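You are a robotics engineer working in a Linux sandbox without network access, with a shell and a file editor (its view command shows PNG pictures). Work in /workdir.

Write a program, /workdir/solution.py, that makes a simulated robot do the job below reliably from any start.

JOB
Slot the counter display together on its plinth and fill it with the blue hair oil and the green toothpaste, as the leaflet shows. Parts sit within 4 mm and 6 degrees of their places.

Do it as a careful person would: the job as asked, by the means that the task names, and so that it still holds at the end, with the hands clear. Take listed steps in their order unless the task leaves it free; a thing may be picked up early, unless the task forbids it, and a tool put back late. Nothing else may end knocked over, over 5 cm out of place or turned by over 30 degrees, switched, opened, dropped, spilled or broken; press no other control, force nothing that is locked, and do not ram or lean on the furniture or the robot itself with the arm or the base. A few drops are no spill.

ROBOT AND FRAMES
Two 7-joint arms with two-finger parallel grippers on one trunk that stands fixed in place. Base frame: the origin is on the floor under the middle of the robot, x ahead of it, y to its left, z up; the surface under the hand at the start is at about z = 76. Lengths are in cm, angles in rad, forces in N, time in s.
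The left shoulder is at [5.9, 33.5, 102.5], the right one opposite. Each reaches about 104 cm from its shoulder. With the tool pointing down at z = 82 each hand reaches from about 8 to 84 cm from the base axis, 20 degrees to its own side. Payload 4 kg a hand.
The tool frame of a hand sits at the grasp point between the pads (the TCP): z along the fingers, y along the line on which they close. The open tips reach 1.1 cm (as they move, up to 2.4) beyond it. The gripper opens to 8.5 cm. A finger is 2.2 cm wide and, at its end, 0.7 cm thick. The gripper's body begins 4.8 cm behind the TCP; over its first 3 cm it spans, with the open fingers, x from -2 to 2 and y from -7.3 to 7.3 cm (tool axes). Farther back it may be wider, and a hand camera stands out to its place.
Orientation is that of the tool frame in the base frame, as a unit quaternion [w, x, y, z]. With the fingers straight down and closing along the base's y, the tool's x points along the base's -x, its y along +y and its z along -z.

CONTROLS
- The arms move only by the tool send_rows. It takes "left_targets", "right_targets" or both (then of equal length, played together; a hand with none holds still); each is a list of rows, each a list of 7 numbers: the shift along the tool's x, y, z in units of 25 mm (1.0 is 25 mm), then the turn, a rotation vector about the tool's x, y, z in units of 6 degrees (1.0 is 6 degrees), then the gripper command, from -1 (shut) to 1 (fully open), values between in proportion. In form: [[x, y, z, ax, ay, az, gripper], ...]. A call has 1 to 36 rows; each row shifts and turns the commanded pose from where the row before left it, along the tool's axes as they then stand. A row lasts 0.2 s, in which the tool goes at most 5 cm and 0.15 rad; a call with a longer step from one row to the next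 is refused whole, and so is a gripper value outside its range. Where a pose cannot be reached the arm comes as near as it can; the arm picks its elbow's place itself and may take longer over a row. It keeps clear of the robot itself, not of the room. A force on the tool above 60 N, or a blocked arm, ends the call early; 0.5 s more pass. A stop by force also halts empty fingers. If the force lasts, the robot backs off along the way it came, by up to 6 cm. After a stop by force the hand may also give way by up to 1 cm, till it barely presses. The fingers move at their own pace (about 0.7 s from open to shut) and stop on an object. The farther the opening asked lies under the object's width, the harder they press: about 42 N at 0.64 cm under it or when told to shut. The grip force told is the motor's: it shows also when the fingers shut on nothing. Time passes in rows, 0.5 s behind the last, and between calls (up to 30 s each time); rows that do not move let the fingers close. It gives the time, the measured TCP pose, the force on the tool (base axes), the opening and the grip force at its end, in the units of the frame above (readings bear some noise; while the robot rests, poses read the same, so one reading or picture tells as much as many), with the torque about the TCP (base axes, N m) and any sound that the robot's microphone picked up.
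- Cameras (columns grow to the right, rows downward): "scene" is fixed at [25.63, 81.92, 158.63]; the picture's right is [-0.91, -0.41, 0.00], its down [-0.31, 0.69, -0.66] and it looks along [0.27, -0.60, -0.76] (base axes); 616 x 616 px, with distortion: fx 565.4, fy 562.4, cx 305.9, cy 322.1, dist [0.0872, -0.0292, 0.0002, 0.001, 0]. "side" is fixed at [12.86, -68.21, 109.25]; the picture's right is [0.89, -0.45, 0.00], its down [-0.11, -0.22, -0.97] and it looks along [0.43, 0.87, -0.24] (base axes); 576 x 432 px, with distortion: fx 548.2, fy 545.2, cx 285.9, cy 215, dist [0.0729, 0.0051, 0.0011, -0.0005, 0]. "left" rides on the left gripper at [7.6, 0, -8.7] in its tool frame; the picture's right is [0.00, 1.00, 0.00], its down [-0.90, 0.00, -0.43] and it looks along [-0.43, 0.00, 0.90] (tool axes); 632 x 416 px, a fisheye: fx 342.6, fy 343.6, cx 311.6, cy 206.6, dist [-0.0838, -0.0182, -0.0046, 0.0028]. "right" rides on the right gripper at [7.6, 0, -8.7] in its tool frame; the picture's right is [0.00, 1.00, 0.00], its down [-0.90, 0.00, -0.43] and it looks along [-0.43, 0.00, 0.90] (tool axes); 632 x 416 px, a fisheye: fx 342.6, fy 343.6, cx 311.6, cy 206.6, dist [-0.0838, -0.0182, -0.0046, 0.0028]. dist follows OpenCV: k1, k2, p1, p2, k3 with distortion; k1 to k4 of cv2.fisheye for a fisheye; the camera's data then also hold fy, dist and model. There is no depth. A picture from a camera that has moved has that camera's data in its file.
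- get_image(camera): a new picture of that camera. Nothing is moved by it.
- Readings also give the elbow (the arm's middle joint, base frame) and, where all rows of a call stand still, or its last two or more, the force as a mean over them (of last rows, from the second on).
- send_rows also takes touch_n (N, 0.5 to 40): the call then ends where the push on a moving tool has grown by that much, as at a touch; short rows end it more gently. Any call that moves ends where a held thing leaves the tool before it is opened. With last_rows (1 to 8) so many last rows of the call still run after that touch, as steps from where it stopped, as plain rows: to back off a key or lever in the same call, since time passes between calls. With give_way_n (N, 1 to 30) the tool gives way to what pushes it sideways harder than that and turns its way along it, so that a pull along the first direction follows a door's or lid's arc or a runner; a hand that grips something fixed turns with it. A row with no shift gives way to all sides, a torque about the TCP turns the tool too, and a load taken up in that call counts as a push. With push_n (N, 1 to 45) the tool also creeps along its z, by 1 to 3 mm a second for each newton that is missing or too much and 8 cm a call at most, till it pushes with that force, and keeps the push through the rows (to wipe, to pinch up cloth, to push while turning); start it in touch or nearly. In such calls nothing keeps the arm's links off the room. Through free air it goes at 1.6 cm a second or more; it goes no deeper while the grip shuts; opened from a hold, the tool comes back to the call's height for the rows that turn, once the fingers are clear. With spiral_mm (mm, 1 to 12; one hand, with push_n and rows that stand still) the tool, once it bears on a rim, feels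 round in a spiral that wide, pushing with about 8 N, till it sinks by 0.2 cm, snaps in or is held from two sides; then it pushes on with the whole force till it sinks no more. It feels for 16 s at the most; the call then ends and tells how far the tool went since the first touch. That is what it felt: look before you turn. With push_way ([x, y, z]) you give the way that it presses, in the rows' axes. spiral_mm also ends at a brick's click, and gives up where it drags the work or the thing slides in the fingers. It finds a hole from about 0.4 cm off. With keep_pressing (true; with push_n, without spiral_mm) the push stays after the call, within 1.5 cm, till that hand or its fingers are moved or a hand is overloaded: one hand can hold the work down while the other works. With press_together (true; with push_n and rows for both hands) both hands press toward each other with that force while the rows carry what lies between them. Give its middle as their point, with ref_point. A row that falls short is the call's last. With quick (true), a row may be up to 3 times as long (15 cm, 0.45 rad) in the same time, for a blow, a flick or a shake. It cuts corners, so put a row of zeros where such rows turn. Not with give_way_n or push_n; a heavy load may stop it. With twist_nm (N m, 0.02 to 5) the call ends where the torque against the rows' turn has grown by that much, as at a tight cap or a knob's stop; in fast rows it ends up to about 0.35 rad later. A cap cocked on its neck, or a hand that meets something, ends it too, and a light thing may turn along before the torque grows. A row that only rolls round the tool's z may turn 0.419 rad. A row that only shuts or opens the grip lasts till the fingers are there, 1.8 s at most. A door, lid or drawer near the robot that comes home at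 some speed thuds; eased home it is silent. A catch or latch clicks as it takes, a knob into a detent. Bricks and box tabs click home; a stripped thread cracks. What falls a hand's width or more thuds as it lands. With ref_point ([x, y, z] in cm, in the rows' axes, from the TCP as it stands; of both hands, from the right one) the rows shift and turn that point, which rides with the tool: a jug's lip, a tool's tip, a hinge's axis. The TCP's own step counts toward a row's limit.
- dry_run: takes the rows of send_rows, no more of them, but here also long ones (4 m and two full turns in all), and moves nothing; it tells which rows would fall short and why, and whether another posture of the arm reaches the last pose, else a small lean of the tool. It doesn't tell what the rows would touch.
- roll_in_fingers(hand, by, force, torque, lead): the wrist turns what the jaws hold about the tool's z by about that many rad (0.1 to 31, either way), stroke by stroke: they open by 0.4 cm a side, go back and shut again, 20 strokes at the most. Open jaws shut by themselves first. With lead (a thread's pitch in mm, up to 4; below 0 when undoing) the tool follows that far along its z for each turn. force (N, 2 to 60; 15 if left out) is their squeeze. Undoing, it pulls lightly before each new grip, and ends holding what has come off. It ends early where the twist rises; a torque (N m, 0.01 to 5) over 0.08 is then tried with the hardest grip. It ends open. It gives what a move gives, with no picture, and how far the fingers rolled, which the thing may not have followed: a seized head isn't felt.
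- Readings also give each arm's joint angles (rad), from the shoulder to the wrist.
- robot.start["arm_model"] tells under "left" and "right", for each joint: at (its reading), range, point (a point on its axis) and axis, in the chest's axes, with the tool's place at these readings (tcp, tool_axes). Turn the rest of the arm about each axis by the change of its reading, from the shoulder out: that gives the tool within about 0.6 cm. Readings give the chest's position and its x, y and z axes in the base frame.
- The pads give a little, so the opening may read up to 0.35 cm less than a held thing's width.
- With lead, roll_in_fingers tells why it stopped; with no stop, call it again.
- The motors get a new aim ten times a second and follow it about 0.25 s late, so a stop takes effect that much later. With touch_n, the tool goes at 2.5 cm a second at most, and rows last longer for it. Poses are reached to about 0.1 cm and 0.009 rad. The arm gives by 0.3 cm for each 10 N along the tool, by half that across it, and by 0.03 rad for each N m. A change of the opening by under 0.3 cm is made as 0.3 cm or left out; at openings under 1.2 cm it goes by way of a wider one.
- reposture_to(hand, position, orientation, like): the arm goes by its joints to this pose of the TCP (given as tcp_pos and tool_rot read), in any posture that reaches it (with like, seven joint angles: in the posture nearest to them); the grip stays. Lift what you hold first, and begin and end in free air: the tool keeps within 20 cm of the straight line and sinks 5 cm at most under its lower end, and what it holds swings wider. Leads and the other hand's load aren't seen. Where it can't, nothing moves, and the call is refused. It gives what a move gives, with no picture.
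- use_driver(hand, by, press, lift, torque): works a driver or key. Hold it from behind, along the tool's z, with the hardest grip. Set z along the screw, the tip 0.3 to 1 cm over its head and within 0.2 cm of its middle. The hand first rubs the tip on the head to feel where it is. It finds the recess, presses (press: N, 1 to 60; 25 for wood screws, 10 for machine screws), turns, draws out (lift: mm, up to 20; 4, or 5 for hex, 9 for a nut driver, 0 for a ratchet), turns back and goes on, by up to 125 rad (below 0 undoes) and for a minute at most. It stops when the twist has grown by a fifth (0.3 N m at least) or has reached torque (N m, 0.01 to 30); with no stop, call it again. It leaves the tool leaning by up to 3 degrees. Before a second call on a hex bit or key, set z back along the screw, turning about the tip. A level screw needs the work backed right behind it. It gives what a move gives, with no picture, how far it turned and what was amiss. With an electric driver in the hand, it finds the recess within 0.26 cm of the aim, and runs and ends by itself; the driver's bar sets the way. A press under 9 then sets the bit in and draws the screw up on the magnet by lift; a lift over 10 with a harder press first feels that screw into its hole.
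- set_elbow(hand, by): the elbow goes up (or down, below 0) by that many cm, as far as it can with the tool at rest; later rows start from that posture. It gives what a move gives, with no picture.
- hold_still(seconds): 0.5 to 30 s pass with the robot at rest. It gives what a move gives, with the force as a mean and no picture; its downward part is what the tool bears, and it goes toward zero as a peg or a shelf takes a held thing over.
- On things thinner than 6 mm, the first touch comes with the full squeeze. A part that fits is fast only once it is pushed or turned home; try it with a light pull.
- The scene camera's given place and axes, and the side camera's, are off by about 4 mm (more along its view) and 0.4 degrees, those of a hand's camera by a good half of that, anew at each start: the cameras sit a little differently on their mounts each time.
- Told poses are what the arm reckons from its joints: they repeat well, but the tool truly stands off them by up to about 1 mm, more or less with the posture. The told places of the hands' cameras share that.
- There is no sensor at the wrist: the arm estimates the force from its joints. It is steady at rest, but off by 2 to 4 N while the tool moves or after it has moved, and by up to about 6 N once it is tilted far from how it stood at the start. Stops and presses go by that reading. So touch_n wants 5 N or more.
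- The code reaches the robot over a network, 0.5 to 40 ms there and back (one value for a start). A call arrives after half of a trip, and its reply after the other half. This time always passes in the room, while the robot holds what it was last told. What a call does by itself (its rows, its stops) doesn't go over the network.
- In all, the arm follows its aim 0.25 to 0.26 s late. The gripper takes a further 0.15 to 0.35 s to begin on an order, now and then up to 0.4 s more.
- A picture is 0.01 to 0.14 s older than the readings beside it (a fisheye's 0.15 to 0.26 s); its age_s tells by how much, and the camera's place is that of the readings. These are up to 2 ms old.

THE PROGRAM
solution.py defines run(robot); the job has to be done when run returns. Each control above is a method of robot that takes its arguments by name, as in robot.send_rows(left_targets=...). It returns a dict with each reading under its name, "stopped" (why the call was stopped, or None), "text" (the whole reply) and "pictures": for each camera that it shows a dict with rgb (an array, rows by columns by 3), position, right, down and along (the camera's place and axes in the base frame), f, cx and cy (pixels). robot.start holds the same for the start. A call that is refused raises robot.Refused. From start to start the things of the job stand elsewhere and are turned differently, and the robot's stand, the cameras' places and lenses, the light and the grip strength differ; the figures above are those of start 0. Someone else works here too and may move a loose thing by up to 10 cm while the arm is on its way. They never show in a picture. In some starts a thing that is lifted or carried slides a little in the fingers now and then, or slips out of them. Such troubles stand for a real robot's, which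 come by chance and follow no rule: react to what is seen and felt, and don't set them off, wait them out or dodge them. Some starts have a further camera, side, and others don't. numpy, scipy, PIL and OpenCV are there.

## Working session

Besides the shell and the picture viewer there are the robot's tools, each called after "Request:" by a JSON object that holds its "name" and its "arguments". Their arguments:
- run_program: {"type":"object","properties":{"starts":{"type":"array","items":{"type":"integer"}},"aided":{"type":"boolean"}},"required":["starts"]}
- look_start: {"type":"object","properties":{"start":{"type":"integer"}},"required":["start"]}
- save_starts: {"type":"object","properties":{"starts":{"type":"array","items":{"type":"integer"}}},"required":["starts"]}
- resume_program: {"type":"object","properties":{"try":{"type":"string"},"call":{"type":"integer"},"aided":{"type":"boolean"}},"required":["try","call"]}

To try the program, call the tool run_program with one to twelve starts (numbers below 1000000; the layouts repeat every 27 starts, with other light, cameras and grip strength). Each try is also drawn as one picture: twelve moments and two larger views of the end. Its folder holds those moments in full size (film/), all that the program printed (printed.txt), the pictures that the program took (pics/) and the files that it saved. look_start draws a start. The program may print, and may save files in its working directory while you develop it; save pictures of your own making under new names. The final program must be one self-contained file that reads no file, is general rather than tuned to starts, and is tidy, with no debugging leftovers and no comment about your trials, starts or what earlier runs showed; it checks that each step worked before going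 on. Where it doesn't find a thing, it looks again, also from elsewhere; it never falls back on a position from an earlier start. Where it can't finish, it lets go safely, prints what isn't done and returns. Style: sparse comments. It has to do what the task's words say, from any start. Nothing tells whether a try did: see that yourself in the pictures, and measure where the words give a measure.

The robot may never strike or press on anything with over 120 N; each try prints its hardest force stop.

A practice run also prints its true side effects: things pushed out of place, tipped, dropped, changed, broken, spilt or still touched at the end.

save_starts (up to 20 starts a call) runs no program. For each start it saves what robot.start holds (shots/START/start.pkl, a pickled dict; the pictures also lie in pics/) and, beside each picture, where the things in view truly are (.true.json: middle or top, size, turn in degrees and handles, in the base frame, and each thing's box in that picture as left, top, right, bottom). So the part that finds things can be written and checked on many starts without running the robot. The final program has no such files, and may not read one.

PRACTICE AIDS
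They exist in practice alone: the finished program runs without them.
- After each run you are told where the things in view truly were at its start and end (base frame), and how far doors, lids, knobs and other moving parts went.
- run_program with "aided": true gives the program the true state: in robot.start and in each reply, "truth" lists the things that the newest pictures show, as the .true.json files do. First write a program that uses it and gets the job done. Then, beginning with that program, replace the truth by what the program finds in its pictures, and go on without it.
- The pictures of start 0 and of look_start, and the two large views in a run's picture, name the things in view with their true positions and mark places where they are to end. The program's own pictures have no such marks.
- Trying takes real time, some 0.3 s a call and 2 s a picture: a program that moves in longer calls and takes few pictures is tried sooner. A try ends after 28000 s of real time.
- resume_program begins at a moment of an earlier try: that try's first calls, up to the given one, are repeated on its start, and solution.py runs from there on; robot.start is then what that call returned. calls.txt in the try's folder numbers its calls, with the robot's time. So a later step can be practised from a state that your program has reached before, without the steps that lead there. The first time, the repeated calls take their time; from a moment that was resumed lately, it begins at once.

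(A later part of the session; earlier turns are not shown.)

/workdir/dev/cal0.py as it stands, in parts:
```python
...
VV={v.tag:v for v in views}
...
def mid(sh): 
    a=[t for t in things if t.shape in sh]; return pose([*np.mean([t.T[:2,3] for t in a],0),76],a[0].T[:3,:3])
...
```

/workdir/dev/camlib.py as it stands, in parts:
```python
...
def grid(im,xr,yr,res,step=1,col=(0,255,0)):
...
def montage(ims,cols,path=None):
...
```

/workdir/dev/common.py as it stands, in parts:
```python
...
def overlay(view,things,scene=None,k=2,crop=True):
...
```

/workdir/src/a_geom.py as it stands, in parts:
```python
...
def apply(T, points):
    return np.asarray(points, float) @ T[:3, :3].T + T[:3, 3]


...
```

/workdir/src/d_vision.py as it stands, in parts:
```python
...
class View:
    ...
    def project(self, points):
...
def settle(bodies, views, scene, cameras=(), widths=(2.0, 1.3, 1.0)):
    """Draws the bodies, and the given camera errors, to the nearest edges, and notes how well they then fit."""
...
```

```bash
cd /workdir
cat > /tmp/a.py <<'E'
__name__='x'
exec(open('/workdir/dev/cal0.py').read())
for v in views: v.sag.spread=v.sag.spread*3
settle(bodies,views,scene,cams)
def rect(n,T,o,ex,ey,xr,yr,res,step=1):
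    v=VV[n]; xs=np.arange(xr[0],xr[1],res)+res/2; ys=np.arange(yr[1],yr[0],-res)-res/2
    P=apply(T,np.asarray(o,float)+xs[None,:,None]*ex+ys[:,None,None]*ey); uv=v.project(P)[0].astype(np.float32)
    im=cv2.remap(v.data['rgb'],uv[...,0],uv[...,1],cv2.INTER_CUBIC); im=(255*(im/255.)**.7).astype(np.uint8)
    return camlib.grid(im,xr,yr,res,step)
G=lambda sh:[t for t in things if t.shape is sh]
p=min(G(PANEL),key=lambda t:t.T[1,3]).T;h=G(HEADER)[0].T;pl=G(PLINTH)[0].T
ims=[rect('4027_left',p,[.3,0,0],Y,Z,(-6.4,4.6),(2,9),.018),rect('4025_left',p,[.3,0,0],Y,Z,(2.5,7.5),(13.2,17),.009),
 np.hstack([rect('4035_left',h,[0,-.2,0],X,Z,(x-2,x+2),(-1,4),.013) for x in(-11,11)]),
 rect('5070_left',mid([PANEL]),[0,0,2.2],X,Y,(-14,14),(-10,10),.047,2),rect('4032_left',mid([HEADER]),[0,0,2.0],X,Y,(-10,10),(-6,6),.033),
 rect('4046_right',mid([BOTTLE,CARTON]),[0,0,3.2],X,Y,(-14,14),(-9,9),.047,2),
 rect('4044_right',mid([BOTTLE,CARTON]),[0,0,3.2],X,Y,(-14,14),(-9,9),.047,2),
 np.vstack([rect(n,pl,[x,0,2.2],Y,X,(-6.7,6.7),(-2.2,2.2),.022) for n,x in(('5056_left',-10.8),('5065_left',10.8))]),
 np.vstack([rect('4039_right',G(s)[0].T,[0,0,.5],X,Y,(-12.5,2),(-2.4,2.4),.024) for s in(RED,YELLOW)])]
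montage(ims,3,'pics/a.png')
E
python3 /tmp/a.py >/dev/null
```

```text
(no output)
```

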